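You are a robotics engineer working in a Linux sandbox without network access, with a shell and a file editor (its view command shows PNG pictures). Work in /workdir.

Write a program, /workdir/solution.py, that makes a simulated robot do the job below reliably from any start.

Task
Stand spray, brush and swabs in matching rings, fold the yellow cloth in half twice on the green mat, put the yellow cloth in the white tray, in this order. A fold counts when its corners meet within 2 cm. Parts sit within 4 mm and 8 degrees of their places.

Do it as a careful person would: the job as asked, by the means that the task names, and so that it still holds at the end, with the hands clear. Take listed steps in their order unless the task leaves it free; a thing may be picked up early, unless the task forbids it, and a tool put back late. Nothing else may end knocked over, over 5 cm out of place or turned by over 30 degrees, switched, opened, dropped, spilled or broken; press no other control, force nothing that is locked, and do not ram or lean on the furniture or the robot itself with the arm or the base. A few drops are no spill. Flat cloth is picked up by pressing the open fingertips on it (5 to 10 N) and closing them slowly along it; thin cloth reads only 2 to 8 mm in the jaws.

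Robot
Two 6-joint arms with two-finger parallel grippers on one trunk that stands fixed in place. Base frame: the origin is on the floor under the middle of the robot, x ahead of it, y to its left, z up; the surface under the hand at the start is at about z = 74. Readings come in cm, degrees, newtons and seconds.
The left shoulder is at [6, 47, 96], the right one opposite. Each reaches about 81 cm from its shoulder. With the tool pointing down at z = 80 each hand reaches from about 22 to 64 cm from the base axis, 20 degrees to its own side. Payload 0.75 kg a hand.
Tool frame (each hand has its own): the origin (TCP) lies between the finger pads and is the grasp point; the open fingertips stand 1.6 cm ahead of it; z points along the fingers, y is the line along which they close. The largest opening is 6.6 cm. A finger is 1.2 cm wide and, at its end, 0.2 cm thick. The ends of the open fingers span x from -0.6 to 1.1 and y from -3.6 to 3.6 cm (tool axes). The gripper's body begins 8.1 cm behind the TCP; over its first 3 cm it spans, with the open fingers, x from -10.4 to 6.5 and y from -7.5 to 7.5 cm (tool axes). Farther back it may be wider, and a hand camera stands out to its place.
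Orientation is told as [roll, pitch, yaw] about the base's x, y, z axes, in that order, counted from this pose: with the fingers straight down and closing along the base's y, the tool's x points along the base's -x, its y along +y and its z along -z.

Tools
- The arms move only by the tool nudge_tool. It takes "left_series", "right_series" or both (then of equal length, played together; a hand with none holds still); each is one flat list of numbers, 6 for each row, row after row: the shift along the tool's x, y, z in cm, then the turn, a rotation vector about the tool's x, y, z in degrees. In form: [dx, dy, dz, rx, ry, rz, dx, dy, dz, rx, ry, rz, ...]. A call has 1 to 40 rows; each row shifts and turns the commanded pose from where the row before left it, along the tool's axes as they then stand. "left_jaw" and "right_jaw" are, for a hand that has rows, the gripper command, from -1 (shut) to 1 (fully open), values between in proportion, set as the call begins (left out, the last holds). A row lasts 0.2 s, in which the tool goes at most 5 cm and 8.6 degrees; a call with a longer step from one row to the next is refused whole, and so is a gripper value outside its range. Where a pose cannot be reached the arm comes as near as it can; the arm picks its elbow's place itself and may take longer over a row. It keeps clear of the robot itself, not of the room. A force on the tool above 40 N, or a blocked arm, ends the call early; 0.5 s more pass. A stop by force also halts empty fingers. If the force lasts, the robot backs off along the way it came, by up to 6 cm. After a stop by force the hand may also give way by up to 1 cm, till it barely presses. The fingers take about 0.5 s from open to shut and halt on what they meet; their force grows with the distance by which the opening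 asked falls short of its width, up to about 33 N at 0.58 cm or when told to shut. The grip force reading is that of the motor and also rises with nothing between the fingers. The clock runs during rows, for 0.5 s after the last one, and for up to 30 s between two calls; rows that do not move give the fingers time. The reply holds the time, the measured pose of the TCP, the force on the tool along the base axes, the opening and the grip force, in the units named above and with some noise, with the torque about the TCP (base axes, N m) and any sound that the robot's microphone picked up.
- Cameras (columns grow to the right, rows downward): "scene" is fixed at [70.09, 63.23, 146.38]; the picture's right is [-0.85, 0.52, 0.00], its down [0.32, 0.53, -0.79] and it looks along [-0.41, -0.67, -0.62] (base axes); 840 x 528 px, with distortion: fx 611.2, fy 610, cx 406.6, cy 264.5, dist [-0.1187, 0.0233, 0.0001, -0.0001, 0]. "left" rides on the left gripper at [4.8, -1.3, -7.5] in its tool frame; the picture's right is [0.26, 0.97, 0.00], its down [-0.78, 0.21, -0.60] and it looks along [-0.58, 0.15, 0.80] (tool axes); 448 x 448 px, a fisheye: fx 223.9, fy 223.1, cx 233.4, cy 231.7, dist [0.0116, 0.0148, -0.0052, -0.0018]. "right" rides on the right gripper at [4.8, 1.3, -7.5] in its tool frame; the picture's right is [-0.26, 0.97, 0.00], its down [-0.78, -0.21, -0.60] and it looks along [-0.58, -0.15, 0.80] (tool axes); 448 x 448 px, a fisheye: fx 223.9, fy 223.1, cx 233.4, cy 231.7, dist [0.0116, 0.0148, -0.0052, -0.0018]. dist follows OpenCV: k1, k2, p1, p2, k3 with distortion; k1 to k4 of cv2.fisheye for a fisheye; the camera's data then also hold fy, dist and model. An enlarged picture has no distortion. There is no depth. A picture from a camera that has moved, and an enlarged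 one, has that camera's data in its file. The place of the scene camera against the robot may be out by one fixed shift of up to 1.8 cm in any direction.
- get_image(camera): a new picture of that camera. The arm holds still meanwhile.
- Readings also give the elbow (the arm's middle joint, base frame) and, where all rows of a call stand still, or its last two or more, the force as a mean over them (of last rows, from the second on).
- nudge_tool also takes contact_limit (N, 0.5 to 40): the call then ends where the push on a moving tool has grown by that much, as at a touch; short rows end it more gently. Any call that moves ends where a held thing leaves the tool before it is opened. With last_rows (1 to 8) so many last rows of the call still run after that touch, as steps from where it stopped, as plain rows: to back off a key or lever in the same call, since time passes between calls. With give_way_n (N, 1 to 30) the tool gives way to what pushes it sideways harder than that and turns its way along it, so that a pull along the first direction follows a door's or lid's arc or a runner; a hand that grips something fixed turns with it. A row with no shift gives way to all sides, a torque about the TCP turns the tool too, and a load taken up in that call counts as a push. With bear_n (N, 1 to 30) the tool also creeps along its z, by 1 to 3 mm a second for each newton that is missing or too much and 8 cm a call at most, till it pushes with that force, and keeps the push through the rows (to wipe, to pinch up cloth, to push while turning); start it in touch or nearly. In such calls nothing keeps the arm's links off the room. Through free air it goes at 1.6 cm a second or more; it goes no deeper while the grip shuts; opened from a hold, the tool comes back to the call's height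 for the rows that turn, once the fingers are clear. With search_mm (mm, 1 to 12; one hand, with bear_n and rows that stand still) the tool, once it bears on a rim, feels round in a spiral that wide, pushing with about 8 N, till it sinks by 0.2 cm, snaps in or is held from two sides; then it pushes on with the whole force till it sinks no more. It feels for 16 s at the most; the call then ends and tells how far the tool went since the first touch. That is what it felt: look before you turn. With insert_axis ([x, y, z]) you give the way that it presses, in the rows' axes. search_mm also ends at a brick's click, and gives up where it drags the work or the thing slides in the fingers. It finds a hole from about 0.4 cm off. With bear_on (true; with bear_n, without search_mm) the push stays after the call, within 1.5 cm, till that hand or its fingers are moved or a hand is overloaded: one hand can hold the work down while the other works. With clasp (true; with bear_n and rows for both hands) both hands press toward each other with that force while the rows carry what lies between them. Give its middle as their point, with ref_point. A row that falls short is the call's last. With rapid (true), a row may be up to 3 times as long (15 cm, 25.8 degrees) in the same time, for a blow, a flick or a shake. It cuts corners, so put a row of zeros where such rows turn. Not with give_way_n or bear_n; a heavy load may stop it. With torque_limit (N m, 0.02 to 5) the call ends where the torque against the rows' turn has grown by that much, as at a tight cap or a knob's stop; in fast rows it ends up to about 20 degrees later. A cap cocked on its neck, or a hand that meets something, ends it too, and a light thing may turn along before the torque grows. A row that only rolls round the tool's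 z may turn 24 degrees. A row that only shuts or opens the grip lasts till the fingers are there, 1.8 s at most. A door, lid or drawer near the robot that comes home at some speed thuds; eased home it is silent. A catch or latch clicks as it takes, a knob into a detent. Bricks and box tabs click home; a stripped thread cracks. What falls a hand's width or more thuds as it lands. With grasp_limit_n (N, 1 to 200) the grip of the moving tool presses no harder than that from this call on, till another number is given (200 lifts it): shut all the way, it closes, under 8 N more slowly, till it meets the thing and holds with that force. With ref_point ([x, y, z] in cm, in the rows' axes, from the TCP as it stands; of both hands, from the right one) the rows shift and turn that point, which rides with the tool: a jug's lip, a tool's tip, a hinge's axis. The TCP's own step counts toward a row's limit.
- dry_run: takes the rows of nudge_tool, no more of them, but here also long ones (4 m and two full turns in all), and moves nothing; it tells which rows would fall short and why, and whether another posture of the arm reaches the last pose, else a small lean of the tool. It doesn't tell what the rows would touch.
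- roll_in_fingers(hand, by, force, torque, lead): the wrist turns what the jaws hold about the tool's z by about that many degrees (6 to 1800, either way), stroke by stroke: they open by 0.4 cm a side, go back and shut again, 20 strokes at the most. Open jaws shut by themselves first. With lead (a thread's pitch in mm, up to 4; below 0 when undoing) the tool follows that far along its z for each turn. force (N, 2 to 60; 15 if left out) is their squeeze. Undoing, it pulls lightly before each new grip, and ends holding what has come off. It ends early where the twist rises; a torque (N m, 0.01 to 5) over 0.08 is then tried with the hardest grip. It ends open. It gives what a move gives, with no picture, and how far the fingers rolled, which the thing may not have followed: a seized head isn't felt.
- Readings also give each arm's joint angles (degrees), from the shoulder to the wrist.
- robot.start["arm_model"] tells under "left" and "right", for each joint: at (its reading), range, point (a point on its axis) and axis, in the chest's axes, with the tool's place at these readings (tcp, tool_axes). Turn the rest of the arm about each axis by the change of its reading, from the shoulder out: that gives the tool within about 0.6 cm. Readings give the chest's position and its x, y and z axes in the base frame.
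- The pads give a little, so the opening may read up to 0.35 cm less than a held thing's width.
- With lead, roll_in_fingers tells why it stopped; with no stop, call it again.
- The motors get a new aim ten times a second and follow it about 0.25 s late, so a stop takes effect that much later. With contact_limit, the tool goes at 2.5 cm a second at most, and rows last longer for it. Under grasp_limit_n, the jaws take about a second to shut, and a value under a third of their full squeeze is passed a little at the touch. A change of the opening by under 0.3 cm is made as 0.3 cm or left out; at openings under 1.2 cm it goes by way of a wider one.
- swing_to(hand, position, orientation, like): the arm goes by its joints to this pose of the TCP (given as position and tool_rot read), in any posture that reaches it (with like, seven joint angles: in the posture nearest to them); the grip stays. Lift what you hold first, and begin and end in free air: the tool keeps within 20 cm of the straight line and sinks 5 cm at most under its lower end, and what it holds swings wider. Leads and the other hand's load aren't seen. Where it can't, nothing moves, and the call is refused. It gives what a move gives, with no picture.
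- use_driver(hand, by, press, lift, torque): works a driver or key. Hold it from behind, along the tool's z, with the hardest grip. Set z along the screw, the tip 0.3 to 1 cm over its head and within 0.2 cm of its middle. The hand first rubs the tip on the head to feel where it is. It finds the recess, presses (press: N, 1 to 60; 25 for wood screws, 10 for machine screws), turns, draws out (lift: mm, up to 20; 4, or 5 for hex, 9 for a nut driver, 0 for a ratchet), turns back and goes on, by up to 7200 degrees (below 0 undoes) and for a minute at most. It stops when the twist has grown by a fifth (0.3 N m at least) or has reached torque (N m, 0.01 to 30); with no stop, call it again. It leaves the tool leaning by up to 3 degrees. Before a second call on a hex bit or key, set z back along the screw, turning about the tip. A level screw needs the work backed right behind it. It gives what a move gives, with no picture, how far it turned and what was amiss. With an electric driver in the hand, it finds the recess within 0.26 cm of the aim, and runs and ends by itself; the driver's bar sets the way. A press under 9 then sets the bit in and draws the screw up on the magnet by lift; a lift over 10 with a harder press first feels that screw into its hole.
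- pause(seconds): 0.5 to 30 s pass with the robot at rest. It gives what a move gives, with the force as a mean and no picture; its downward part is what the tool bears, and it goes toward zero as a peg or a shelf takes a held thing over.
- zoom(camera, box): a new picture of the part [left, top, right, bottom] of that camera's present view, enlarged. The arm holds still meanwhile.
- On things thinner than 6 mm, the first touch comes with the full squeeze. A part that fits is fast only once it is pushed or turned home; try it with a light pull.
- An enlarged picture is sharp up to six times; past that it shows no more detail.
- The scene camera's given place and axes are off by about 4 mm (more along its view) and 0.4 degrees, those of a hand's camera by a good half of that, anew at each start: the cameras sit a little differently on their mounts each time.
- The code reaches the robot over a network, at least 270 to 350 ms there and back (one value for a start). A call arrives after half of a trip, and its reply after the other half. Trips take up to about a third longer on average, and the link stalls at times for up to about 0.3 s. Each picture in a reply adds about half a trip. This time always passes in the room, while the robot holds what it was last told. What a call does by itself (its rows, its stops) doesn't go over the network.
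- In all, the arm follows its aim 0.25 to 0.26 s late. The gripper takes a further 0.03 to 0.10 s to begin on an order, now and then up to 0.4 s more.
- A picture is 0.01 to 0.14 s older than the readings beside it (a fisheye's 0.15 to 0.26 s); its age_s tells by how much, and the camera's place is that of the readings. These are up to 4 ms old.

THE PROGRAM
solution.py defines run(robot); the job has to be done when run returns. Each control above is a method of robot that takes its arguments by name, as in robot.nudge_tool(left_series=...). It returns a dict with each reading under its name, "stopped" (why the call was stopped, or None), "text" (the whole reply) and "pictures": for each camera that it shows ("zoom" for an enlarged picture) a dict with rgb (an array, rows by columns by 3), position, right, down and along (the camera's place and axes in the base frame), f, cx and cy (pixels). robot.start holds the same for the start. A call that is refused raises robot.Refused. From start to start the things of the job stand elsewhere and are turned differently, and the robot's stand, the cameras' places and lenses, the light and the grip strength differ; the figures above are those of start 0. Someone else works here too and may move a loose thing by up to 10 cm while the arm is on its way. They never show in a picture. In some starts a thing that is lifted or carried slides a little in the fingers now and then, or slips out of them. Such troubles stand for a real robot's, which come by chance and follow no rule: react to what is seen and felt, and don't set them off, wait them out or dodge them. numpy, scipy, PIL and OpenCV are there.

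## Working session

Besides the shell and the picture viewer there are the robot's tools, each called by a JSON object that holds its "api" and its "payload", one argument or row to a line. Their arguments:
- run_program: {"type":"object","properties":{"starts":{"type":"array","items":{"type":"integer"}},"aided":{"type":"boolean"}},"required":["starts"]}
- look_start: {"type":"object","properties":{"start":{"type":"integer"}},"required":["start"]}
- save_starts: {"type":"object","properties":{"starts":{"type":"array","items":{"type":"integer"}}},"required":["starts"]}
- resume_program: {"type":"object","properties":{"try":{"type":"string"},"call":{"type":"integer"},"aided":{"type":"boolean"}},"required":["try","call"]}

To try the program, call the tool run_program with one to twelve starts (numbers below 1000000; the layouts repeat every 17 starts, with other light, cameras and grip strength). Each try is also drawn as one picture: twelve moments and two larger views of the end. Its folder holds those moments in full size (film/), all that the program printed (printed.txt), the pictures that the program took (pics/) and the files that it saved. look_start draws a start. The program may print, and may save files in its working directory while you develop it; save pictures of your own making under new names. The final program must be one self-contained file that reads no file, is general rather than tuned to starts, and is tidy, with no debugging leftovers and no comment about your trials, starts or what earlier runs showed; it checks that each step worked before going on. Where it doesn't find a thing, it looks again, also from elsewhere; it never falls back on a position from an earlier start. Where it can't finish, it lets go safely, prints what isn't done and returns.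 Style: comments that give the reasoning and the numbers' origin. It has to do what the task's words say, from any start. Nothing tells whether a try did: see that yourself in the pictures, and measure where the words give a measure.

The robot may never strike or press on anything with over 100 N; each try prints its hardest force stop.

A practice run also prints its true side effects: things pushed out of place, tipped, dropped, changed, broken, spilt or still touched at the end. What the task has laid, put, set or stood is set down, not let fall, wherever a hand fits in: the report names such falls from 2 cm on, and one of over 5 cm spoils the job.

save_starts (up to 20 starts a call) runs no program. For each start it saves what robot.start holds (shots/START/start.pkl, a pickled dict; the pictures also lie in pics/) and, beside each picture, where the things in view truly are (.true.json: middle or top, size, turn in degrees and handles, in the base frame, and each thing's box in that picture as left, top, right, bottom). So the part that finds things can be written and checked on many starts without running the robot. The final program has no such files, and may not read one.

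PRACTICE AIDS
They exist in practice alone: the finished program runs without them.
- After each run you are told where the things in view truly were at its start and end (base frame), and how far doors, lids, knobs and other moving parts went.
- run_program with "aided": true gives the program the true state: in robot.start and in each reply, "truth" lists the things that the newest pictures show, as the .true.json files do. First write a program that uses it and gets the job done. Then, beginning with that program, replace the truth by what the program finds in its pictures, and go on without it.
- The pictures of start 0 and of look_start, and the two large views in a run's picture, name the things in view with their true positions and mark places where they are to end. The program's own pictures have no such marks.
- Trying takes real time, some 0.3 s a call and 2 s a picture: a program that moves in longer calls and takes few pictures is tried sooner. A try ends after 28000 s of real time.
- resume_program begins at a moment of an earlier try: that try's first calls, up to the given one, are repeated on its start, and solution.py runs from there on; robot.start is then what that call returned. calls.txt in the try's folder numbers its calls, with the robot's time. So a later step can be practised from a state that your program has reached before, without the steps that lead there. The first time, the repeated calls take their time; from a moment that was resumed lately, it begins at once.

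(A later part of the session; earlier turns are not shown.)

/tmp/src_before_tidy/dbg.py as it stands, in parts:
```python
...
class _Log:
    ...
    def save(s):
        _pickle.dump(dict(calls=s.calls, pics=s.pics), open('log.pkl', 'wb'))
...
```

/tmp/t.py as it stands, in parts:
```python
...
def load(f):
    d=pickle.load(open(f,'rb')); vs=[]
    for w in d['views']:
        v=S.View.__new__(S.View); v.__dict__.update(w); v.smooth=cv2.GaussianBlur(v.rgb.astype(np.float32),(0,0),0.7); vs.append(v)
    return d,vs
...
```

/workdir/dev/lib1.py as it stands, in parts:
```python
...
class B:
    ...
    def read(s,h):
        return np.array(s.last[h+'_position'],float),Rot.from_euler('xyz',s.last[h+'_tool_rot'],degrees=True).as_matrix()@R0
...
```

```bash
cd /workdir; sed -n '/^class Bench/,/def beyond_tray/p' solution.py; sed -n '/^class Rig/,/^# -----/p' solution.py
```

```text
class Bench:
    """Where the mat, the tray and the loose items were last seen, and the ways to look for them."""

    def __init__(self, robot):
        self.rig = Rig(robot)
        self.left, self.right = self.rig.hands
        self.mat = self.tray = None
        self.places = {}     # (foot, axis) of each item that isn't in its ring
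        self.filled = []     # the items that are

    def locate(self, hand):
        """Correct a hand's pose by what its camera sees of the mat; returns the corrected view."""
        view, about = self.rig.look(hand), hand.pose[0]
        near, far = (register(view, self.mat, about, spread) for spread in ((0.4, 1.5), (1.0, 4.0)))
        # A large correction needs much of the border to bear it out; 100 points take two sides or more.
        shift, rotation, count = far if far[2] > max(1.15 * near[2], 100) else near
        if count < 60:
            return view
        hand.correct(shift, rotation, learn=count > 100)
        return view.moved(shift, rotation, about)

    def survey(self):
        """Find the mat, and calibrate all three cameras on it."""
        scene = self.rig.look()
        self.mat = find_mat(scene)
        if self.mat is None:
            # The arms may hide it: with the hands apart, any of the cameras will do.
            self.rig.move({hand: [(np.array([32, 22 * hand.side, TABLE + 30]), tool_axes(0))]
                           for hand in self.rig.hands})
            scene = self.rig.look()
            self.mat = find_mat(scene) or find_mat(self.rig.look(self.left)) or find_mat(self.rig.look(self.right))
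        if self.mat is None:
            raise Trouble("the green mat was not found")
        self.rig.move({hand: [(self.mat.middle + [-10, 13 * hand.side, 18], tool_axes(0))] for hand in self.rig.hands},
                      step=4.5, hold=1)
        errors = [register(self.rig.look(hand), self.mat, hand.pose[0], (2.0, 5.0)) for hand in self.rig.hands]
        if min(count for _, _, count in errors) < 60:
            raise Trouble("the hands' cameras don't show the green mat")
        # The arms know the base frame better than the scene camera does, so the mat is placed by them.
        common = at_height((errors[0][0] + errors[1][0]) / 2, 0)
        self.mat = Mat(self.mat.middle - common, self.mat.yaw)
        for hand, (shift, rotation, _) in zip(self.rig.hands, errors):
            hand.correct(shift - common, rotation, learn=True)
        self.rig.scene_error = register(scene, self.mat, scene.eye, (2.0, 0.5))[:2]

    def parked(self, hand):
        """A pose beside the mat's near corner, out of the other hand's way."""
        return self.mat.middle + [-15, 28 * hand.side, 22], tool_axes(0)

    def park(self, *hands):
        """Take some hands, or both, out of the way."""
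        if self.mat:
            self.travel({hand: self.parked(hand) for hand in hands or self.rig.hands}, step=4.0)

    def travel(self, poses, **options):
        """Take hands to poses by way of the travelling height."""
        def path(hand, goal):
            start, end = (hand.within_reach((at_height(pose[0], max(pose[0][2], TRAVEL)), pose[1]))
                          for pose in (hand.pose, goal))
            point, axes = blend(start, end, 0.5)
            # The shorter way round may lead through the end of the last joint; then take the other.
            twists = [wrap(bearing(pose[1][:, 1]) - 90 - bearing(pose[0] - hand.shoulder))
                      for pose in (start, (point, axes), end)]
            if abs(twists[1] - (twists[0] + twists[2]) / 2) > 90:
                axes = axes @ turn(UP * 180)
            return [start, (point, axes), end, goal]

        stopped = self.rig.move({hand: path(hand, goal) for hand, goal in poses.items()}, hold=1, **options)
        stuck = [hand for hand, goal in poses.items() if length(hand.pose[0] - goal[0]) > 5]
        if stuck and not stopped:
            for hand in stuck:
                self.rig.unwind(hand, self.parked(hand))
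            self.rig.move({hand: path(hand, goal) for hand, goal in poses.items()}, hold=1, **options)

    def overview(self, spot):
        """Views of a spot from the right hand, above and in front of it, and from the scene camera."""
        hand = self.right
        yaw = bearing(spot - hand.shoulder)
        self.travel({hand: (at_height(spot, TABLE + 19) - heading(yaw) * 9, tool_axes(yaw, 25))},
                    jaws={hand: FULL_OPENING}, step=4.0)
        return [self.locate(hand), self.rig.look()]

    def overviews(self):
        """Overviews in turn: beyond the tray, from aside (one item may hide another), of the well, all round."""
        spot = self.beyond_tray()
        for offset in ((0, 0), (4, 13), (-16, 0), (4, -13), (-14, 14), (-14, -14), (0, 0)):
            yield self.overview(spot + np.r_[offset, 0])

    def work_area(self, reach=80):
        """The table, from the mat's near edge on, as far as the right hand reaches."""
        grid = table_grid(self.right.shoulder, reach, 0.4)
        grid = grid[length(grid - at_height(self.right.shoulder, TABLE)) < reach]
        return grid[grid[:, 0] > self.mat.middle[0] - MAT_SIZE / 2]

    def find_tray(self):
        if not any(self.see_tray(views) for views in self.overviews()):
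            raise Trouble("the white tray was not found")

    def see_tray(self, views):
        """Follow the tray in the first view, the right hand's, or else look for it anew in all.

        Tells whether it was seen. If so, the hand's pose and that view are corrected by it.
        """
        def guesses():
            yield self.tray
            yield find_tray(views, self.work_area(), self.filled)

        about, fits = self.right.pose[0], []
        for guess, tilt in ((guess, tilt) for guess in guesses() if guess for tilt in TILTS):
            fits.append(guess.fitted(views[0], about, tilt))
            if fits[-1][-1] > 0.72:
                break
        tray, shift, rotation, fit = max(fits, key=lambda fitted: fitted[-1], default=(None, None, None, 0))
        if fit > GOOD_FIT:
            self.tray, views[0] = tray, views[0].moved(shift, rotation, about)
            self.right.correct(shift, rotation)
        return fit > GOOD_FIT

    def beyond_tray(self):
class Rig:
    """The robot's controls, in true poses."""

    def __init__(self, robot):
        self.robot = robot
        self.left, self.right = self.hands = Hand("left", robot.start), Hand("right", robot.start)
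        self.scene_error = np.zeros(3), np.eye(3)
        self.gains = {}   # each camera's white balance

    def play(self, hands, stages, jaws=None, hold=0, **options):
        """Lead the commanded poses through stages (one pose a hand). Returns why it was stopped, or None."""
        aims = [[hand.aim for hand in hands]]
        for stage in stages:
            aims += steps_between(aims[-1], stage, 4.9, 8.4)   # the limits of a row
        aims += aims[-1:] * hold
        rows = np.array([[np.r_[(b[0] - a[0]) @ a[1], turn_vector(a[1].T @ b[1])] for a, b in zip(*pair)]
                         for pair in zip(aims, aims[1:])]).round(4)
        for hand, opening in (jaws or {}).items():
            options[hand.name + "_jaw"] = float(np.clip(2 * opening / FULL_OPENING - 1, -1, 1))
        for first in range(0, len(rows), 40):
            series = {hand.name + "_series": rows[first:first + 40, k].ravel().tolist() for k, hand in enumerate(hands)}
            reply = self.robot.nudge_tool(**series, **options)
            for hand in self.hands:
                hand.note(reply)
            # A row that is out of reach is the call's last, and a stop makes the measured pose the commanded one.
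            short = re.search(r"as far as the arm can: row (\d+)", reply["text"])
            for hand, aim in zip(hands, aims[min(first + (int(short[1]) if short else 40), len(rows))]):
                hand.aim = aim
                if reply["stopped"]:
                    hand.goal, hand.aim, hand.slack = hand.read, hand.read, np.zeros(6)
            if short or reply["stopped"]:
                break
        return reply["stopped"]

    def move(self, paths, step=3.0, pressing=False, **options):
        """Take hands through lists of true poses, `step` cm to a row of 0.2 s.

        With `pressing`, what a hand falls short is kept as a push, and the next move goes on from the goal.
        """
        hands = list(paths)
        last, stages = [hand.goal for hand in hands], []
        for poses in zip(*paths.values()):
            for reads in steps_between(last, [hand.as_read(pose) for hand, pose in zip(hands, poses)], step, 6.5):
                stages.append([hand.lead(a, b) for hand, a, b in zip(hands, last, reads)])
                last = reads
        for hand, goal in zip(hands, last):
            hand.goal = goal
        stopped = self.play(hands, stages, **options)
        if not (pressing or stopped):
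            for hand in hands:
                hand.anchor()
        return stopped

    def stay(self, hands, rows, **options):
        return self.play(hands, [[hand.aim for hand in hands]], hold=rows - 1, **options)

    def push(self, shifts, rows, **options):
        """Shift the commands of hands that touch something, so that they keep their push."""
        self.play(list(shifts), [[(hand.aim[0] + shift * (k + 1) / rows, hand.aim[1]) for hand, shift in shifts.items()]
                                 for k in range(rows)], **options)

    def ease(self, hands):
        """Take a push back without moving."""
        for hand in hands:
            hand.goal = hand.read
        self.move({hand: [hand.pose] for hand in hands}, hold=1)

    def unwind(self, hand, pose):
        """Go to a pose by the joints, into the posture of the start: for an arm that has run into its limits."""
        point, axes = hand.as_read(pose)
        angles = Rotation.from_matrix(axes @ FINGERS_DOWN).as_euler("xyz", degrees=True)
        hand.note(self.robot.swing_to(hand=hand.name, position=point.tolist(), orientation=angles.tolist(),
                                      like=hand.first_posture))
        hand.goal, hand.aim, hand.slack = hand.read, hand.read, np.zeros(6)

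    def look(self, hand=None, box=None):
        """A picture from a hand's camera or the scene camera, whole or enlarged, in its true place."""
        camera = hand.name if hand else "scene"
        if box is None:
            picture = self.robot.get_image(camera=camera)["pictures"][camera]
        else:
            picture = self.robot.zoom(camera=camera, box=box)["pictures"]["zoom"]
        if self.gains.get(camera) is None:
            self.gains[camera] = white_balance(picture["rgb"])
        view = View(picture, self.gains[camera])
        if hand is None:
            return view.moved(*self.scene_error, view.eye)
        view = view.moved(hand.shift, hand.rotation, hand.read[0])
        point, axes = hand.pose
        for side in (1, -1):
            corners = finger_corners(hand.opening, side)
            # Points along all chords, since a fisheye bends the finger's edges.
            chords = corners[:, None, None] + np.linspace(0, 1, 5)[:, None] * (corners - corners[:, None])[:, :, None]
            chords = chords.reshape(-1, 3)
            view.block(point + chords[chords[:, 2] > -6] @ axes.T, margin=0.02 * view.f[0])
        if view.fisheye:
            pixels = np.dstack(np.meshgrid(*map(np.arange, view.size)))
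            # The lens shows 61 degrees to each side, and the gripper's body fills what looks backward.
            rays = view.rays(pixels)
            view.blocked |= (rays @ view.axes[:, 2] < np.cos(np.radians(61))) | (rays @ axes[:, 2] < 0.1)
        return view

    def enlarge(self, hand, whole, points, margin):
        """An enlarged picture of some points, with a margin in cm; `whole` is the camera's present view."""
        pixels = whole.project(points)
        middle = (pixels.min(0) + pixels.max(0)) / 2
        half = np.ptp(pixels, axis=0) / 2 + margin * whole.f / length(np.mean(points, 0) - whole.eye)
        half = whole.size * np.clip((half / whole.size).max(), 1 / 12, 1 / 3)   # sharp up to six times
        middle = np.clip(middle, half, whole.size - half)
        return self.look(hand, [int(x) for x in np.r_[middle - half, middle + half]])


# ---------------------------------------------------------------- the mat as a landmark
```

```bash
cd /workdir; for d in runs/08[0-9]_start* runs/09[0-3]_start*; do l=$(grep " well " $d/out.txt 2>/dev/null | tail -1); [ -n "$l" ] && echo "$(( ${d##*start} % 17 )) ${d#runs/} $(echo $l | cut -d' ' -f3- | cut -c1-120)"; done | sort -n | awk '{print}' | cut -c1-150 | tail -120
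```

```text
0 080_start100079 well [-0.25 -0.49] top 76.7 tray moved [0.15 0.03]
0 082_start1513 over well r [ 38.36 -24.34 82.41] [ 0.7 -49.6 -41.2] gap 3.03 lag [ 0.03 0.23 -0.37] F [-2.8, -2.7, 1.8]
0 085_start100130 well [ 0.43 -0.08] top 76.9 tray moved [0.23 0.16]
0 086_start100147 well [-0.24 0.03] top 76.9 tray moved [0.16 0.35]
0 092_start100198 well [-0.58 -0.3 ] top 77.4 tray moved [0.22 0.08]
1 080_start100063 well [-0.12 -0.18] top 77.1 tray moved [0.28 0.35]
1 080_start100080 well [-0.29 -0.24] top 76.7 tray moved [0.31 0.07]
1 082_start1514 over well r [ 39.63 -25.11 83.62] [ -4.7 -56.3 132.4] gap 1.51 lag [ 0.11 0.13 -0.38] F [-6.0, -3.2, 26.6]
1 085_start100131 well [0.04 0.08] top 77.2 tray moved [ 0.14 -0.24]
1 086_start100148 well [-1.1 0.23] top 76.8 tray moved [0.3 0.02]
1 088_start100148 over well r [ 38.43 -24.24 81.47] [ -0.4 -49.8 -48.6] gap 2.65 lag [ 0.14 0.05 -0.4 ] F [-2.1, -3.4, 1.8]
1 089_start100165 well [-0.61 0.61] top 77.1 tray moved [-0.01 0.56]
1 092_start100199 well [-0.48 -0.57] top 76.8 tray moved [ 0.22 -0.36]
1 093_start100199 well [-1.13 0.06] top 77.1 tray moved [-0.03 -0.12]
2 080_start100081 well [0.51 0.88] top 77.9 tray moved [-0.29 -0.68]
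2 082_start1515 over well r [ 38.32 -36.3 81.78] [ -2.2 60.4 -102.2] gap 2.66 lag [ 0.12 -0.12 -0.46] F [-3.6, 0.3, 2.1]
2 085_start100132 well [-0.37 0.17] top 76.5 tray moved [ 0.23 -0.3 ]
2 088_start100149 over well r [ 37.88 -33.75 81.83] [ -0.6 -49.7 -40.1] gap 2.66 lag [ 0.03 0.22 -0.41] F [-2.6, -1.7, 0.9]
2 089_start100166 well [-0.71 -0.51] top 77.2 tray moved [ 0.19 -0.3 ]
3 085_start100133 well [-0.05 -0.52] top 77.4 tray moved [-0.05 0.08]
3 088_start100150 over well r [ 39. -25.6 81.12] [ 0.3 55.4 -100.4] gap 2.08 lag [ 0.14 -0.01 -0.27] F [-3.1, -1.3, 2.2]
3 089_start100167 well [-0.26 0.07] top 77.4 tray moved [ 0.04 -0.03]
3 092_start100201 well [-0.16 0.31] top 76.7 tray moved [-0.06 0.12]
4 082_start1517 over well r [ 52.83 -27.34 78.64] [ 0.2 -1.3 13.6] gap 3.07 lag [-0.23 -0.19 -0.52] F [0.6, 0.1, 1.2]
4 083_start100100 well [-1.39 -0.31] top 77.1 tray moved [ 0.21 -0.22]
4 083_start1517 well [-0.98 -0.32] top 76.8 tray moved [-0.08 -0.31]
4 085_start100134 well [-0.68 0.27] top 77.4 tray moved [ 0.02 -0.24]
4 088_start100151 over well r [ 38.85 -30.64 81.67] [ 1.3 54.9 -98.6] gap 2.67 lag [ 0.11 0. -0.43] F [-3.3, -0.2, 2.1]
4 093_start100202 well [-0.57 0.11] top 76.6 tray moved [ 0.13 -0.07]
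5 080_start100067 well [-0.12 0.32] top 77.4 tray moved [0.28 0.01]
5 083_start100101 well [-0.81 -0.01] top 77.1 tray moved [ 0.39 -0.51]
5 085_start100135 well [-0.3 0.09] top 77.5 tray moved [-0. -0.22]
5 088_start100152 over well r [ 38.66 -33.88 82.34] [ 0.3 49.9 90.1] gap 3.07 lag [ 0.13 -0.02 -0.47] F [-3.9, -1.9, 2.4]
5 093_start100203 well [-4.04 2.36] top 77.7 tray moved [ 0.26 -0.15]
6 083_start100102 well [-0.56 0.23] top 77.5 tray moved [0.34 0.01]
6 084_start100119 well [-0.34 -0.14] top 76.4 tray moved [-0.34 0.14]
6 085_start100136 well [-0.78 0.21] top 77.0 tray moved [-0.28 0.01]
6 088_start100153 over well r [ 39.05 -25.79 81.97] [ -1.3 51.6 -90.3] gap 3.08 lag [ 0.16 -0.01 -0.39] F [-3.7, -2.0, 1.8]
6 092_start100187 well [ 0.23 -0.08] top 77.0 tray moved [0.33 0.2 ]
6 093_start100204 well [-0.32 0.22] top 77.3 tray moved [ 0.68 -0.39]
7 083_start100103 well [-0.53 -0.19] top 77.0 tray moved [ 0.57 -0.56]
7 084_start100120 well [ 0.1 -0.26] top 76.5 tray moved [-0.1 0.02]
7 086_start100137 well [-0.19 -0.03] top 77.0 tray moved [ 0.61 -0.24]
7 092_start100188 well [-0.9 0.64] top 77.4 tray moved [-0. -0.39]
7 093_start100188 well [-1.2 0.37] top 77.4 tray moved [-0.2 -0.66]
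7 093_start100205 well [0.03 0.2 ] top 76.7 tray moved [0.23 0.07]
8 080_start100070 well [ 0.15 -0.13] top 77.0 tray moved [-0.15 0.26]
8 083_start100104 well [-0.5 -0.23] top 77.2 tray moved [-0.1 -0.25]
8 084_start100121 well [0.1 0.57] top 76.7 tray moved [-0.1 0.44]
8 086_start100138 well [-0.63 0.23] top 76.5 tray moved [0.27 0.05]
8 088_start100155 over well r [ 39.5 -25.4 82.22] [ 0.3 -55.3 130.4] gap 3.08 lag [ 0.09 0.11 -0.42] F [-4.8, -1.7, 1.3]
8 092_start100189 well [-0.7 1.14] top 77.1 tray moved [-0.2 0.14]
8 093_start100206 well [-0.56 0.34] top 77.6 tray moved [-0.16 -0.06]
9 084_start100122 well [-0.35 -0.01] top 76.5 tray moved [-0.15 0.31]
9 085_start100105 well [0.03 0. ] top 76.5 tray moved [0.03 0.22]
9 086_start100139 well [0.03 0.29] top 77.4 tray moved [0.73 0.09]
9 089_start100156 well [-0.28 0.28] top 76.4 tray moved [0.62 0.56]
9 092_start100190 well [-0.27 0.07] top 76.9 tray moved [0.13 0.46]
9 093_start100207 well [ 0.3 -1.32] top 76.7 tray moved [ 0.2 -0.21]
10 083_start100106 well [-0.82 0.17] top 77.2 tray moved [-0.22 0.26]
10 084_start100123 well [-0.02 0.46] top 76.8 tray moved [-0.32 0.36]
10 086_start100140 well [-0.44 0.53] top 77.6 tray moved [0.26 0.68]
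10 089_start100157 well [-1.18 0.22] top 77.0 tray moved [-0.48 -0.75]
10 092_start100191 well [-0.72 0.1 ] top 77.6 tray moved [-0.42 0.17]
10 093_start100208 well [-0.64 0.19] top 77.0 tray moved [-0.24 -0.09]
11 080_start100073 well [-0.15 -0.45] top 77.2 tray moved [ 0.25 -0.19]
11 083_start100107 well [ 0.06 -0.69] top 77.6 tray moved [ 0.46 -0.6 ]
11 084_start100124 well [-0.41 -0.05] top 77.0 tray moved [-0.41 0.12]
11 085_start100124 well [-0.14 0.2 ] top 76.4 tray moved [-0.44 0.25]
11 086_start100141 well [-0.27 0.61] top 76.9 tray moved [ 0.33 -0.19]
11 089_start100158 well [-0.36 -0.56] top 76.9 tray moved [ 0.14 -0.26]
11 093_start100192 well [-0.03 -0.02] top 76.8 tray moved [ 0.17 -0.15]
11 093_start100209 well [-0.2 0.09] top 77.5 tray moved [0.4 0.01]
12 083_start100108 well [ 0.05 -0.6 ] top 76.9 tray moved [ 0.35 -0.5 ]
12 086_start100142 well [0.45 1.43] top 77.6 tray moved [-0.15 -0.11]
12 089_start100159 well [-0.25 -0.11] top 77.0 tray moved [ 0.05 -0.21]
12 092_start100193 well [ 0.25 -0.34] top 76.7 tray moved [-0.15 -0.63]
12 093_start100210 well [-0.47 -0.04] top 76.9 tray moved [0.23 0.14]
13 080_start100075 well [-0.13 0.16] top 76.9 tray moved [0.07 0.26]
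13 084_start100109 well [-0.72 0.16] top 76.9 tray moved [-0.22 -0.06]
13 084_start100126 well [-1.03 -0.07] top 77.1 tray moved [ 0.17 -0.26]
13 086_start100143 well [ 0.5 -0.03] top 76.8 tray moved [-0.1 0.07]
13 089_start100160 well [-0.21 0.25] top 76.9 tray moved [ 0.09 -0.22]
13 092_start100194 well [-0.45 -0.15] top 76.7 tray moved [0.05 0.05]
14 082_start1510 over well r [ 39.79 -25.49 81.47] [ -0.8 -54.9 131.2] gap 2.08 lag [ 0.12 0.09 -0.4 ] F [-5.4, -1.4, 2.0]
14 083_start100110 well [-0.1 -0.13] top 77.3 tray moved [ 0.7 -0.13]
14 084_start100127 well [0.04 0.02] top 76.6 tray moved [0.04 0.01]
14 086_start100144 well [-1.25 0.7 ] top 78.2 tray moved [ 0.15 -0.11]
14 089_start100161 well [-0.87 -0.08] top 77.1 tray moved [-0.17 0.78]
15 080_start100077 well [-0.23 0.27] top 76.7 tray moved [ 0.47 -0.25]
15 082_start1511 over well r [ 38.85 -33.61 77.95] [ 0.7 -5.2 90.2] gap 2.67 lag [-0.52 -0.06 -0.67] F [2.0, 0.7, 1.8]
15 084_start100111 well [ 0.1 -0.27] top 76.5 tray moved [ 0.3 -0.08]
15 085_start100128 well [-0.23 -0.14] top 77.4 tray moved [ 0.37 -0.14]
15 086_start100145 well [-0.61 -0.08] top 77.9 tray moved [ 0.19 -0.08]
15 092_start100196 well [-0.01 0.64] top 77.0 tray moved [ 0.79 -0.06]
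16 080_start100061 well [-0.5 0.56] top 77.2 tray moved [-0.4 0.36]
16 080_start100078 well [-0.82 0.31] top 77.4 tray moved [-0.02 0.1 ]
16 084_start100112 well [-0.66 0.4 ] top 77.0 tray moved [-0.16 0.07]
16 085_start100112 well [-0.58 -0.4 ] top 76.6 tray moved [-0.18 0.07]
16 085_start100129 well [-0.14 0.66] top 77.2 tray moved [0.26 0.37]
16 086_start100146 well [-0.19 0.22] top 76.8 tray moved [0.11 0.21]
16 089_start100163 well [0.14 0.08] top 76.8 tray moved [0.04 0.29]
```

```bash
cd /workdir; grep -n "def STACK" -A14 src/dbg.py; grep -h " lips right\|SHEAR\| TOP a\|GRIPPED\| TRAY\|EVEN\|  top \|PINCHED" runs/093_start100208/out.txt | cut -c1-200; cat src/c.sh; cat src/z_cloth.py | head -60
```

```text
#122 t=218   lips right [-0.5 -2.2] [ 0.   2.2  1.7 -2.2]
#142 t=246   lips right [-0.1 -0.3] [ 0.   0.1 -1.2 -1. ]
#156 t=268 PINCHED -22 0.22 d 2.2
#157 t=268 SHEAR (1.8, 2, 30, 4) [-0.  -0.3] [-0.1 -0.1] [-0.1 -0.3]
#161 t=280 TOP a [-0.4 -1.6 -2.7] b [-0.1  2.5  2.6] z [1.1 0.6] max 3.8 c0 [44.  23.4 74.3]
#161 t=280   top [-2.8  2.7  0.  -0.2]
#164 t=283 TOP a [-0.4 -0.7 -1.9] b [-0.3  1.2  1.5] z [0.9 0.6] max 2.5 c0 [44.  23.4 74.3]
#164 t=283   top [-2.   1.6  0.  -0.3]
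#167 t=286 TOP a [-0.3  0.2 -1. ] b [-0.5 -0.6 -0.2] z [0.6 0.5] max 1.3 c0 [44.  23.4 74.3]
#167 t=286   top [-1.1 -0.2  0.  -0.3]
#178 t=303 TOP a [-0.3  0.2 -1. ] b [-0.4 -0.6 -0.2] z [0.3 0.5] max 1.3 c0 [44.  23.4 74.3]
#178 t=303 EVEN [1.2 0.1 1. ]
#189 t=320 TOP a [-0.3  0.7 -0. ] b [-0.5 -0.6 -0.1] z [0.2 0.4] max 1.0 c0 [44.  23.4 74.3]
#189 t=320 EVEN [ 0.8 -0.6  1. ]
#207 t=353 PINCHED 0 0.3 d 1.6
#208 t=353 GRIPPED a [-0.2  0.8 -0.1] b [-0.4 -0.6 -0.1] z [0.2 0.4] max 1.0 c0 [44.  23.4 74.3]
#216 t=375 TRAY a [-0.2  1.1  0.1] b [-0.4 -0.3  0.2] z [0.3 0.4] max 1.3 c0 [ 46.7 -17.4  74.5]
#223 t=381 TOP a [-0.2  1.1  0.1] b [-0.4 -0.3  0.2] z [0.3 0.4] max 1.3 c0 [ 46.7 -17.4  74.5]
#223 t=381 EVEN [ 1.1 -0.5  1.1]
#!/bin/bash
cd /workdir/src; ./mk.sh b_rig.py c_mat.py d_solids.py e_bench.py f_items.py g_cloth.py h_fold.py z_cloth.py
V = dict(bias=np.zeros(2))
def run(robot):
    robot = LOG.wrap(robot)
    bench = Bench(robot); f = Folder(bench); rig = bench.rig
    try:
        bench.survey()
        bench.find_tray()
        f.first_fold(); f.second_fold(); f.put_in_tray()
    except Trouble as trouble:
        P('Trouble', trouble)
    except Exception:
        import traceback; P('Error', traceback.format_exc()[-900:].replace('\n', ' '))
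    LOG.save()
```

```bash
cd /workdir; grep -rn "def STACK" -A10 src/*.py | head -20; cat > dev/s23.py <<'EOF'
import sys,glob,re,numpy as np
rows=[]
def st(l):
    m=re.search(r'a \[(.*?)\] b \[(.*?)\] z \[(.*?)\] max ([\d.]+)',l)
    return np.array([float(x) for x in m[1].split()]),np.array([float(x) for x in m[2].split()]),float(m[4])
for r in sys.argv[1:]:
    for d in sorted(glob.glob(f'runs/{r}_start*')):
        try: L=open(d+'/out.txt').read().split('\n')
        except: continue
        ig=[i for i,l in enumerate(L) if 'GRIPPED' in l]; it=[i for i,l in enumerate(L) if ' TRAY a' in l]
        ie=[i for i,l in enumerate(L) if 'EVEN' in l]
        sh=[l for l in L if 'SHEAR' in l]
        if not(ig and it and ie and sh): continue
        s=[[float(x) for x in g.split()] for g in re.findall(r'\[(.*?)\]',sh[-1])]
        pre=[i for i in ie if i<ig[0]]
        first=st(L[pre[0]-1]); last=st(L[pre[-1]-1]); g=st(L[ig[-1]]); t=st(L[it[-1]])
        f=lambda x:'%5.1f %5.1f %5.1f'%tuple(x)
        if t[2]>3: continue
        rows.append(np.r_[s[2][0],s[1][0]-s[0][0],first[0],last[0],g[0],t[0],t[1],t[2],len(pre)-1])
        print(d[5:].replace('start',''),'f %4.1f sh %4.1f |'%(s[2][0],s[1][0]-s[0][0]),f(first[0]),'|',len(pre)-1,f(last[0]),'|',f(g[0]),'|',f(t[0]),'| b',f(t[1]),'max',t[2])
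R=np.array(rows); np.set_printoptions(precision=2,suppress=True,linewidth=200)
print(len(R)); print(R.mean(0)); print(R.std(0)); np.save('/tmp/R.npy',R)
EOF
python3 dev/s23.py 083 084 085 086 089 092 093
```

```text
src/h_fold.py:4:def STACK(rig, tag, a, look=True):  # dbg
src/h_fold.py-5-    k = CORNERS(rig, look)[[0, 3, 2, 1]]; d = (k - k[0]) @ np.array([a, np.cross(a, UP), UP]).T  # dbg
src/h_fold.py-6-    P(tag, 'a', d[1:, 0].round(1), 'b', d[1:, 1].round(1), 'z', d[2:, 2].round(1), 'max %.1f' % max(length(p - q) for p in k for q in k), 'c0', k[0]); return d  # dbg
src/h_fold.py-7-# ---------------------------------------------------------------- folding the cloth and putting it away
src/h_fold.py-8-
src/h_fold.py-9-HALF_CLOTH = 16.15   # the cloth is 32.3 cm square
src/h_fold.py-10-MEET, UNSURE = 2.0, 0.2   # the task's measure for the corners of a fold, and how well the pictures tell it
src/h_fold.py-11-# The first nip is made this far beyond the middle line. The top layer then ends short, where its corners
src/h_fold.py-12-# show against the bottom layer and it can be drawn exactly to its place; a long one would hide it.
src/h_fold.py-13-OFF_MIDDLE = 1.45   # from 1.0 to 1.9 the ridge rises alike, and leaves the top layer 2.7 cm short (measured)
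src/h_fold.py-14-NIP = 4.4            # from 3.8 cm apart the fingers may raise no ridge, from 5 cm one beside their middle
--
src/x_all.py:12:def STACK(rig, tag, away, look=True):
src/x_all.py-13-    c = CORNERS(rig, look)[[3, 0, 1, 2]]; d = c - c[0]
src/x_all.py-14-    P(tag, 'x', (d @ away).round(1)[1:], 'y', (d @ np.cross(UP, away)).round(1)[1:], 'z', d[1:, 2].round(1), 'max %.1f' % max(length(a - b) for a in c for b in c), 'top', LOG.truth['yellow cloth']['top_z'])
src/x_all.py-15-
src/x_all.py-16-def rel(t, c):
src/x_all.py-17-    d = c - t.point; return np.array([d @ t.out, d @ np.cross(UP, t.out), d[2]]).round(1)
src/x_all.py-18-
src/x_all.py-19-class Folder(Fingers):
083_100100 f -0.3 sh  0.0 |  -0.3   0.7  -0.4 | 0  -0.3   0.7  -0.4 |  -0.3   0.2  -1.0 |  -0.6  -0.2  -0.9 | b  -0.9  -0.2   0.2 max 1.2
083_100101 f -0.3 sh  0.0 |  -0.2   0.9  -0.4 | 0  -0.2   0.9  -0.4 |  -0.2   0.9  -0.3 |  -0.1   1.3   0.1 | b  -0.5  -0.4   0.0 max 1.4
083_100102 f -0.0 sh -0.1 |  -0.1   1.0  -0.3 | 0  -0.1   1.0  -0.3 |  -0.2   0.7  -0.6 |  -0.1   0.9  -0.2 | b  -0.7  -0.8  -0.2 max 1.3
083_100103 f  0.0 sh -0.1 |   0.0   0.8  -0.1 | 0   0.0   0.8  -0.1 |   0.0   0.4  -0.5 |  -0.0   0.3  -0.7 | b  -0.8  -0.5  -0.2 max 1.0
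083_100104 f -0.1 sh  0.0 |  -0.1   0.9  -0.3 | 0  -0.1   0.9  -0.3 |  -0.1   0.6  -0.7 |  -0.1   0.6  -0.5 | b  -0.8  -0.9  -0.4 max 1.2
083_100106 f -0.1 sh -0.2 |  -0.1   1.2   0.1 | 0  -0.1   1.2   0.1 |  -0.1   1.1   0.0 |  -0.2   1.3   0.2 | b  -0.8  -1.0  -0.5 max 1.7
083_100107 f -0.3 sh  0.0 |   0.1   0.6  -0.4 | 0   0.1   0.6  -0.4 |   0.1   0.1  -0.9 |  -0.0  -0.1  -0.8 | b  -1.0  -0.1   0.0 max 1.3
083_100108 f -0.2 sh  0.0 |  -0.0   0.8  -0.3 | 0  -0.0   0.8  -0.3 |   0.0   0.4  -0.6 |  -0.2   0.2  -0.7 | b  -1.0  -0.5   0.1 max 1.2
083_100110 f -0.3 sh  0.0 |  -0.1   0.7  -0.6 | 0  -0.1   0.7  -0.6 |  -0.2   0.3  -0.9 |  -0.3  -0.1  -1.0 | b  -0.9  -0.4  -0.1 max 1.1
083_1517 f -0.1 sh -0.0 |  -0.1   0.3  -0.2 | 0  -0.1   0.3  -0.2 |  -0.1   0.0  -0.6 |  -0.0  -0.4  -0.8 | b  -0.9  -0.6  -0.6 max 1.1
084_100109 f -0.1 sh  0.0 |  -0.0  -0.2  -1.2 | 1   0.8   0.7   0.1 |   0.6   0.5  -0.2 |   0.4   0.6  -0.2 | b  -0.9  -0.5  -0.0 max 1.1
084_100111 f -0.0 sh  0.0 |  -0.2  -0.3  -1.2 | 1   0.1  -0.0  -0.1 |  -0.1  -0.1  -0.4 |  -0.1   0.2   0.1 | b  -0.7  -0.3  -0.2 max 0.7
084_100112 f -0.2 sh  0.0 |  -0.2  -0.1  -1.1 | 0  -0.2  -0.1  -1.1 |  -0.2  -0.5  -1.6 |  -0.3  -0.6  -2.0 | b  -0.6  -0.4   0.2 max 2.0
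084_100119 f -0.2 sh  0.0 |  -0.2  -0.8  -1.4 | 1   0.3   0.1  -0.2 |   0.2  -0.0  -0.4 |   0.3   0.1   0.0 | b  -0.6  -0.1  -0.2 max 0.7
084_100120 f  0.3 sh -0.1 |   0.2   0.1  -0.5 | 0   0.2   0.1  -0.5 |   0.2  -0.1  -0.9 |   0.2  -0.2  -0.8 | b  -0.9  -0.2  -0.0 max 1.4
084_100121 f -0.1 sh  0.0 |  -0.2  -0.6  -1.1 | 1   0.4   0.1  -0.1 |   0.3   0.1  -0.1 |   0.2   0.1   0.1 | b  -0.5  -0.1  -0.2 max 0.5
084_100122 f  0.3 sh -0.1 |  -0.0  -0.7  -1.2 | 1   0.5   0.4   0.1 |   0.4  -0.0  -0.3 |   0.4   0.1  -0.1 | b  -0.7  -0.3  -0.2 max 0.8
084_100123 f -0.2 sh  0.0 |  -0.2  -0.1  -1.2 | 1   0.6   1.1   0.2 |   0.4   0.5  -0.6 |   0.4   1.0   0.0 | b  -0.6  -0.0   0.4 max 1.1
084_100124 f  0.4 sh -0.1 |   0.4  -1.2  -1.4 | 1   1.4   0.1   0.1 |   1.4   0.1   0.1 |   1.3   0.3   0.3 | b  -1.3  -0.8  -0.7 max 1.8
084_100126 f -0.3 sh  0.0 |  -0.2  -0.0  -0.9 | 0  -0.2  -0.0  -0.9 |  -0.2  -0.2  -1.2 |  -0.1  -0.2  -1.2 | b  -0.8  -0.3  -0.1 max 1.4
084_100127 f  0.0 sh -0.0 |   0.0  -0.3  -0.9 | 0   0.0  -0.3  -0.9 |  -0.1  -0.5  -1.0 |  -0.1  -0.2  -0.6 | b  -0.7  -0.1  -0.0 max 0.9
085_100105 f  0.0 sh  0.0 |   0.0  -0.4  -1.1 | 1   0.7   0.5   0.2 |   0.6   0.2  -0.1 |   0.4   0.1   0.1 | b  -0.8  -0.4  -0.4 max 0.9
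085_100112 f -0.1 sh  0.0 |  -0.2  -0.8  -1.1 | 1   0.7   0.3   0.0 |   0.7   0.1  -0.3 |   0.4  -0.3  -0.4 | b  -0.6  -0.4  -0.4 max 0.9
085_100124 f  0.0 sh -0.1 |   0.0  -0.2  -0.7 | 1   0.4   0.4   0.1 |   0.3   0.0  -0.2 |   0.3   0.0  -0.1 | b  -0.8   0.2   0.1 max 1.0
085_100128 f -0.3 sh  0.0 |  -0.3  -0.1  -1.1 | 1  -0.1   0.5  -0.1 |  -0.1   0.5  -0.2 |  -0.2   0.9   0.2 | b  -0.3  -0.3   0.1 max 1.1
085_100129 f  0.5 sh -0.1 |   0.2   1.1   0.3 | 0   0.2   1.1   0.3 |   0.2   1.0  -0.0 |  -0.0   1.2   0.3 | b  -0.6  -0.4   0.1 max 1.3
085_100130 f  0.2 sh -0.1 |   0.1  -0.2  -1.0 | 1   0.3   0.1  -0.1 |   0.2   0.1  -0.2 |  -0.0  -0.1  -0.2 | b  -0.7   0.3   0.3 max 1.1
085_100131 f  0.0 sh -0.1 |  -0.2  -1.1  -1.4 | 1   0.2   0.2   0.1 |   0.2   0.0  -0.1 |   0.1  -0.1  -0.0 | b  -0.2   0.5   0.1 max 0.8
085_100132 f  0.1 sh -0.1 |  -0.2  -0.3  -1.1 | 1   0.7   0.7   0.0 |   0.5   0.5  -0.2 |   0.3   0.6  -0.1 | b  -0.9  -0.2  -0.1 max 1.0
085_100133 f  0.2 sh  0.0 |  -0.0  -0.2  -0.9 | 1   0.7   0.6  -0.0 |   0.6   0.1  -0.8 |   0.5  -0.0  -0.7 | b  -0.3  -0.2   0.0 max 1.4
085_100134 f -0.2 sh -0.2 |  -0.4   0.8  -0.7 | 1  -0.1   1.1  -0.0 |  -0.2   1.1  -0.1 |  -0.3   1.2  -0.1 | b  -0.7  -0.6   0.1 max 1.5
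085_100135 f -0.1 sh  0.0 |  -0.2  -0.2  -1.3 | 1   0.2   0.5  -0.1 |   0.1   0.4  -0.2 |   0.1   0.9   0.5 | b  -0.5  -0.4  -0.3 max 1.0
085_100136 f  0.3 sh  0.0 |   0.1  -0.2  -0.6 | 0   0.1  -0.2  -0.6 |   0.1  -0.4  -1.2 |   0.3  -0.0  -0.5 | b  -0.8  -0.4  -0.3 max 1.0
086_100137 f -0.2 sh  0.0 |  -0.1   1.4  -0.1 | 0  -0.1   1.4  -0.1 |  -0.2   1.3  -0.2 |  -0.3   1.5   0.0 | b  -1.0  -1.0  -0.2 max 1.8
086_100138 f  0.3 sh  0.0 |  -0.0  -0.2  -1.0 | 1   0.3   0.1  -0.1 |   0.2  -0.1  -0.6 |   0.1  -0.2  -0.4 | b  -0.8  -0.5  -0.2 max 0.9
086_100139 f -0.1 sh -0.2 |  -0.3   0.8  -0.6 | 1   0.1   1.3  -0.1 |  -0.0   1.4  -0.1 |  -0.1   1.5  -0.1 | b  -0.7  -0.8   0.1 max 1.8
086_100140 f  0.0 sh -0.1 |  -0.2   0.0  -0.9 | 1   0.5   0.9   0.3 |   0.4   0.6  -0.1 |   0.3   0.6   0.1 | b  -0.6  -0.1   0.1 max 0.8
086_100141 f -0.2 sh  0.0 |  -0.2  -0.2  -1.1 | 1   0.5   0.8   0.0 |   0.4   0.5  -0.4 |   0.2   0.6  -0.1 | b  -0.6   0.1   0.5 max 1.2
086_100142 f -0.1 sh -0.0 |  -0.2  -0.2  -1.3 | 1   1.1   1.1   0.1 |   1.2   1.1  -0.1 |   1.3   1.1  -0.5 | b  -0.5  -0.4  -0.1 max 1.9
086_100143 f  0.3 sh  0.0 |   0.2  -0.4  -1.2 | 1   0.4   0.1  -0.2 |   0.2  -0.1  -0.3 |   0.2   0.2   0.1 | b  -0.8  -0.2   0.1 max 0.9
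086_100144 f -0.0 sh  0.1 |  -0.0  -0.1  -0.5 | 0  -0.0  -0.1  -0.5 |   0.0  -0.1  -0.5 |   0.1   0.1  -0.2 | b   0.7   0.4   0.2 max 0.7
086_100145 f -0.1 sh -0.0 |  -0.1  -0.2  -0.7 | 1   0.2   0.1  -0.4 |   0.1   0.1  -0.4 |   0.1   0.1  -0.2 | b   0.1   0.1  -0.0 max 0.5
086_100146 f  0.1 sh  0.0 |  -0.2  -0.3  -1.2 | 1  -0.1  -0.1  -0.4 |  -0.1  -0.1  -0.4 |  -0.1   0.0  -0.1 | b  -0.5  -0.4   0.1 max 0.6
086_100147 f -0.2 sh -0.1 |  -0.2   0.3  -0.5 | 1  -0.2   0.5   0.1 |  -0.2   0.5  -0.1 |  -0.2   0.8   0.2 | b  -0.5  -0.4   0.1 max 1.0
086_100148 f -0.3 sh -0.1 |  -0.1   0.5  -0.7 | 0  -0.1   0.5  -0.7 |  -0.1   0.1  -1.1 |  -0.1  -0.1  -1.2 | b  -0.9  -0.5   0.1 max 1.5
089_100156 f  0.1 sh  0.0 |  -0.1  -0.7  -1.1 | 1   0.7   0.3   0.3 |   0.5   0.1  -0.2 |   0.3   0.2   0.2 | b  -0.7  -0.5  -0.3 max 0.8
089_100157 f -0.1 sh  0.0 |  -0.2   0.9  -0.1 | 0  -0.2   0.9  -0.1 |  -0.2   0.5  -0.7 |  -0.1   0.5  -0.6 | b  -0.6  -0.7  -0.5 max 1.1
089_100158 f -0.1 sh  0.0 |   0.0   0.2  -0.8 | 1   0.2   0.4  -0.1 |   0.1   0.2  -0.7 |   0.1  -0.0  -0.6 | b  -0.9  -0.7  -0.4 max 0.9
089_100159 f  0.4 sh -0.1 |   0.2  -0.8  -1.2 | 1   0.6   0.3   0.0 |   0.6   0.2  -0.1 |   0.6   0.2  -0.1 | b  -0.5  -0.2  -0.2 max 0.9
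089_100160 f -0.1 sh -0.1 |  -0.3   0.6  -0.7 | 1  -0.0   1.0  -0.1 |  -0.0   1.0  -0.4 |   0.2   1.5   0.0 | b  -0.3   0.1   0.6 max 1.6
089_100161 f  0.6 sh  0.0 |   0.4  -0.3  -1.0 | 1   0.7   0.1  -0.2 |   0.6   0.0  -0.3 |   0.4  -0.2  -0.3 | b  -1.0  -0.8  -0.2 max 1.1
089_100163 f -0.0 sh  0.0 |  -0.1  -0.0  -0.8 | 1   0.3   0.5  -0.2 |   0.1   0.2  -0.5 |  -0.0   0.0  -0.3 | b  -0.2   0.1   0.2 max 0.5
089_100165 f -0.1 sh  0.1 |  -0.1   1.5   0.5 | 1  -0.1   1.1   0.2 |  -0.2   1.2   0.1 |  -0.7   0.6  -0.3 | b  -0.0   1.6   0.5 max 2.1
089_100166 f  0.4 sh -0.1 |   0.1  -0.5  -1.0 | 1   0.3   0.1  -0.1 |   0.3  -0.1  -0.5 |   0.4  -0.2  -0.5 | b  -0.8  -0.4  -0.5 max 1.0
089_100167 f  0.6 sh -0.4 |   0.7  -0.2  -0.3 | 0   0.7  -0.2  -0.3 |   0.6  -0.3  -0.3 |   0.5  -0.4  -0.3 | b  -1.6   1.1   0.8 max 2.8
092_100187 f -0.1 sh  0.0 |  -0.1  -0.2  -1.0 | 1   0.1   0.1  -0.2 |  -0.0  -0.0  -0.3 |  -0.1   0.0  -0.1 | b  -0.2  -0.3  -0.1 max 0.5
092_100188 f -1.0 sh -0.1 |  -1.1   0.9  -0.8 | 1  -1.1   1.5  -0.0 |  -1.1   1.4  -0.1 |  -1.1   1.4  -0.1 | b  -0.4  -0.6  -0.0 max 2.5
092_100189 f -0.1 sh  0.0 |  -0.2   0.2  -0.8 | 1   0.4   0.9   0.0 |   0.3   0.8  -0.4 |   0.3   1.0  -0.6 | b  -0.6  -0.4   0.0 max 1.7
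092_100190 f  0.2 sh -0.1 |  -0.0  -0.1  -0.9 | 1   0.5   0.4  -0.1 |   0.4   0.2  -0.4 |   0.3   0.2  -0.1 | b  -0.4  -0.3  -0.1 max 0.6
092_100191 f  0.4 sh  0.0 |   0.2  -0.2  -0.8 | 1   0.3   0.3  -0.1 |   0.2   0.1  -0.2 |   0.3   0.3   0.2 | b  -0.6   0.1   0.0 max 0.7
092_100193 f  0.0 sh -0.1 |  -0.1   0.0  -0.9 | 1   0.1   0.2  -0.2 |  -0.0   0.1  -0.4 |  -0.0  -0.0  -0.3 | b  -0.9  -0.3   0.1 max 1.1
092_100194 f  0.4 sh -0.1 |   0.1  -0.3  -1.1 | 1   0.3   0.1  -0.1 |   0.2   0.1  -0.4 |   0.2   0.3   0.1 | b  -0.8  -0.4  -0.1 max 0.8
092_100196 f -0.1 sh -0.1 |  -0.2   0.2  -0.9 | 1   0.2   0.9   0.1 |   0.2   0.9   0.1 |  -0.1   0.8  -0.4 | b  -0.6  -0.6   0.0 max 1.4
092_100198 f  0.3 sh  0.1 |   0.4   0.0  -0.8 | 1   0.4   0.2  -0.2 |   0.4  -0.0  -0.7 |   0.3  -0.1  -0.5 | b  -1.0  -0.5  -0.5 max 1.1
092_100199 f -1.4 sh  0.0 |  -1.2   1.1  -0.8 | 1  -1.1   1.4  -0.1 |  -1.1   1.4  -0.3 |  -1.3   0.9  -0.5 | b  -0.6  -0.7   0.0 max 2.2
092_100201 f  0.2 sh -0.1 |  -0.1   0.1  -0.8 | 1   0.1   0.3  -0.1 |  -0.0   0.2  -0.3 |  -0.1   0.1  -0.2 | b  -0.5  -0.2   0.1 max 0.6
093_100188 f -0.1 sh -0.1 |   0.1   1.2  -0.2 | 1   0.2   1.5   0.0 |   0.0   0.8  -0.7 |   0.1   1.0  -0.4 | b  -0.6  -0.5   0.1 max 1.5
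093_100192 f  0.3 sh -0.1 |   0.0  -0.4  -0.9 | 1   0.4   0.2   0.0 |   0.3  -0.0  -0.5 |   0.2   0.0  -0.2 | b  -1.0  -0.2  -0.1 max 1.0
093_100199 f -0.1 sh -0.2 |  -0.4   0.9  -0.6 | 0  -0.4   0.9  -0.6 |  -0.4   0.4  -1.0 |  -0.7  -0.0  -1.1 | b  -0.5  -0.8   0.1 max 1.4
093_100202 f -0.1 sh  0.0 |  -0.1   0.1  -0.7 | 1  -0.1   0.1  -0.2 |  -0.1  -0.0  -0.6 |  -0.1  -0.3  -0.7 | b  -0.3  -0.4  -0.5 max 1.0
093_100204 f -0.2 sh  0.0 |  -0.2   0.0  -0.7 | 1  -0.1   0.3  -0.1 |  -0.1   0.0  -0.5 |  -0.1   0.1  -0.2 | b  -0.2   0.2   0.1 max 0.5
093_100205 f  0.1 sh -0.1 |  -0.1  -0.0  -1.0 | 1   0.4   0.7  -0.0 |   0.1   0.3  -0.4 |   0.2   0.5   0.1 | b  -1.0  -0.3   0.1 max 1.1
093_100206 f  0.1 sh  0.0 |   0.0  -0.0  -0.5 | 1   0.0   0.1  -0.2 |  -0.0   0.1  -0.3 |  -0.2   0.6  -0.1 | b  -0.6   0.5   0.2 max 1.4
093_100207 f -0.0 sh  0.0 |  -0.1   0.2  -0.6 | 0  -0.1   0.2  -0.6 |  -0.0  -0.1  -1.2 |  -0.0  -0.0  -0.8 | b  -0.4  -0.1   0.0 max 0.9
093_100208 f -0.1 sh -0.1 |  -0.3   0.2  -1.0 | 1  -0.3   0.7  -0.0 |  -0.2   0.8  -0.1 |  -0.2   1.1   0.1 | b  -0.4  -0.3   0.2 max 1.3
093_100209 f  0.0 sh -0.1 |  -0.1   0.9  -0.8 | 1   0.3   1.5   0.1 |   0.1   1.2  -0.2 |  -0.0   1.3   0.0 | b  -0.7   0.2   0.0 max 1.6
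093_100210 f  0.2 sh  0.0 |   0.2   0.1  -0.4 | 0   0.2   0.1  -0.4 |   0.2  -0.0  -0.7 |   0.2  -0.1  -1.3 | b  -0.9  -0.4   0.1 max 1.8
77
[-0.01 -0.05 -0.09  0.12 -0.77  0.18  0.51 -0.16  0.11  0.32 -0.44  0.05  0.35 -0.3  -0.65 -0.28 -0.04  1.18  0.69]
[0.3  0.08 0.26 0.59 0.39 0.39 0.46 0.27 0.37 0.46 0.34 0.39 0.54 0.43 0.32 0.42 0.27 0.46 0.46]
```

```bash
cd /workdir; for d in runs/093_start*; do echo "${d#runs/093_start} D$(grep -c DRAG1 $d/out.txt) $(grep ' lips ' $d/out.txt | tail -2 | sed 's/.*lips //' | tr '\n' ' ' | tr -s ' ')"; done; python3 - <<'EOF'
import numpy as np
R=np.load('/tmp/R.npy'); np.set_printoptions(precision=2,suppress=True)
f=R[:,0]; it=R[:,3]-R[:,4]; ite=R[:,12]-R[:,13]
print(np.polyfit(f,it,1), np.std(it-np.polyval(np.polyfit(f,it,1),f)))
print(np.polyfit(f,ite,1), np.std(ite-np.polyval(np.polyfit(f,ite,1),f)))
for lo,hi in((-2,-0.25),(-0.25,-0.15),(-0.15,-0.05),(-0.05,0.05),(0.05,0.25),(0.25,0.45),(0.45,1)):
    m=(f>lo)&(f<=hi); print(lo,hi,m.sum(),R[m,17].mean().round(2),np.sort(R[m,17])[-4:])
EOF
```

```text
100188 D1 left [-0.2 -0.1] [ 0.2 -0. -0.9 -0.8] right [-0.1 -0.2] [ 0. 0.2 -1. -1. ] 
100192 D1 left [-0.2 -0.5] [ 0.4 0.6 -0.6 -0.8] right [ 0.3 -0.1] [ 0.1 0.1 -0.4 -0.7] 
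100199 D1 left [-0.3 -0.3] [ 0.1 0.2 -0.6 -0.2] right [-0.1 -0.3] [ 0. 0. -1.5 -1.6] 
100202 D1 left [-0.4 0.2] [ 0.1 -0.1 -0.8 -0.9] right [-0.1 -0.3] [ 0. -0. -0.8 -0.6] 
100203 D5 left [-0.9 -8.8] [ 0. 0. -14.1 -12.9] right [ 0.1 -0. ] [ 0.1 0. -0.8 -0.6] 
100204 D1 left [-0.3 0. ] [ 0.1 0.1 -0.5 -0.7] right [-0.2 -0.1] [ 0. -0. -0.7 -1. ] 
100205 D3 left [-0.3 -0.6] [ 0.2 0.7 -1. -1.4] right [ 0.1 -0.3] [ 0. 0.2 -0.5 -0.5] 
100206 D3 left [-0.1 -0.3] [ 0. 0.1 -0.8 -0.3] right [ 0.1 -0.2] [ 0. 0.1 -2.5 -2.6] 
100207 D1 left [-0.3 -0.1] [ 0.1 0.2 -0.6 -0.8] right [-0. -0.3] [ 0. 0.2 -1.7 -1.4] 
100208 D1 left [-0.4 -0.1] [ 0.2 0.1 -0.4 -0.7] right [-0.1 -0.3] [ 0. 0.1 -1.2 -1. ] 
100209 D3 left [ 0. -0.4] [ 0. 0.1 -1. -0.5] right [ 0. -0.2] [ 0. 0.2 -2.4 -2.6] 
100210 D1 left [-0.1 -0.2] [ 0.1 0.1 -0.5 -0.7] right [ 0.2 -0.1] [ 0. 0.2 -1.3 -1.1] 
[-0.79  0.87] 0.27544094914206835
[-0.86  0.64] 0.4184103089279594
-2 -0.25 9 1.52 [1.4 1.5 2.2 2.5]
-0.25 -0.15 9 1.22 [1.2 1.5 1.8 2. ]
-0.15 -0.05 21 1.25 [1.7 1.8 1.9 2.1]
-0.05 0.05 13 0.94 [1.  1.1 1.3 1.6]
0.05 0.25 10 1.04 [1.1 1.4 1.4 1.8]
0.25 0.45 12 1.02 [1.  1.1 1.4 1.8]
0.45 1 3 1.73 [1.1 1.3 2.8]
```

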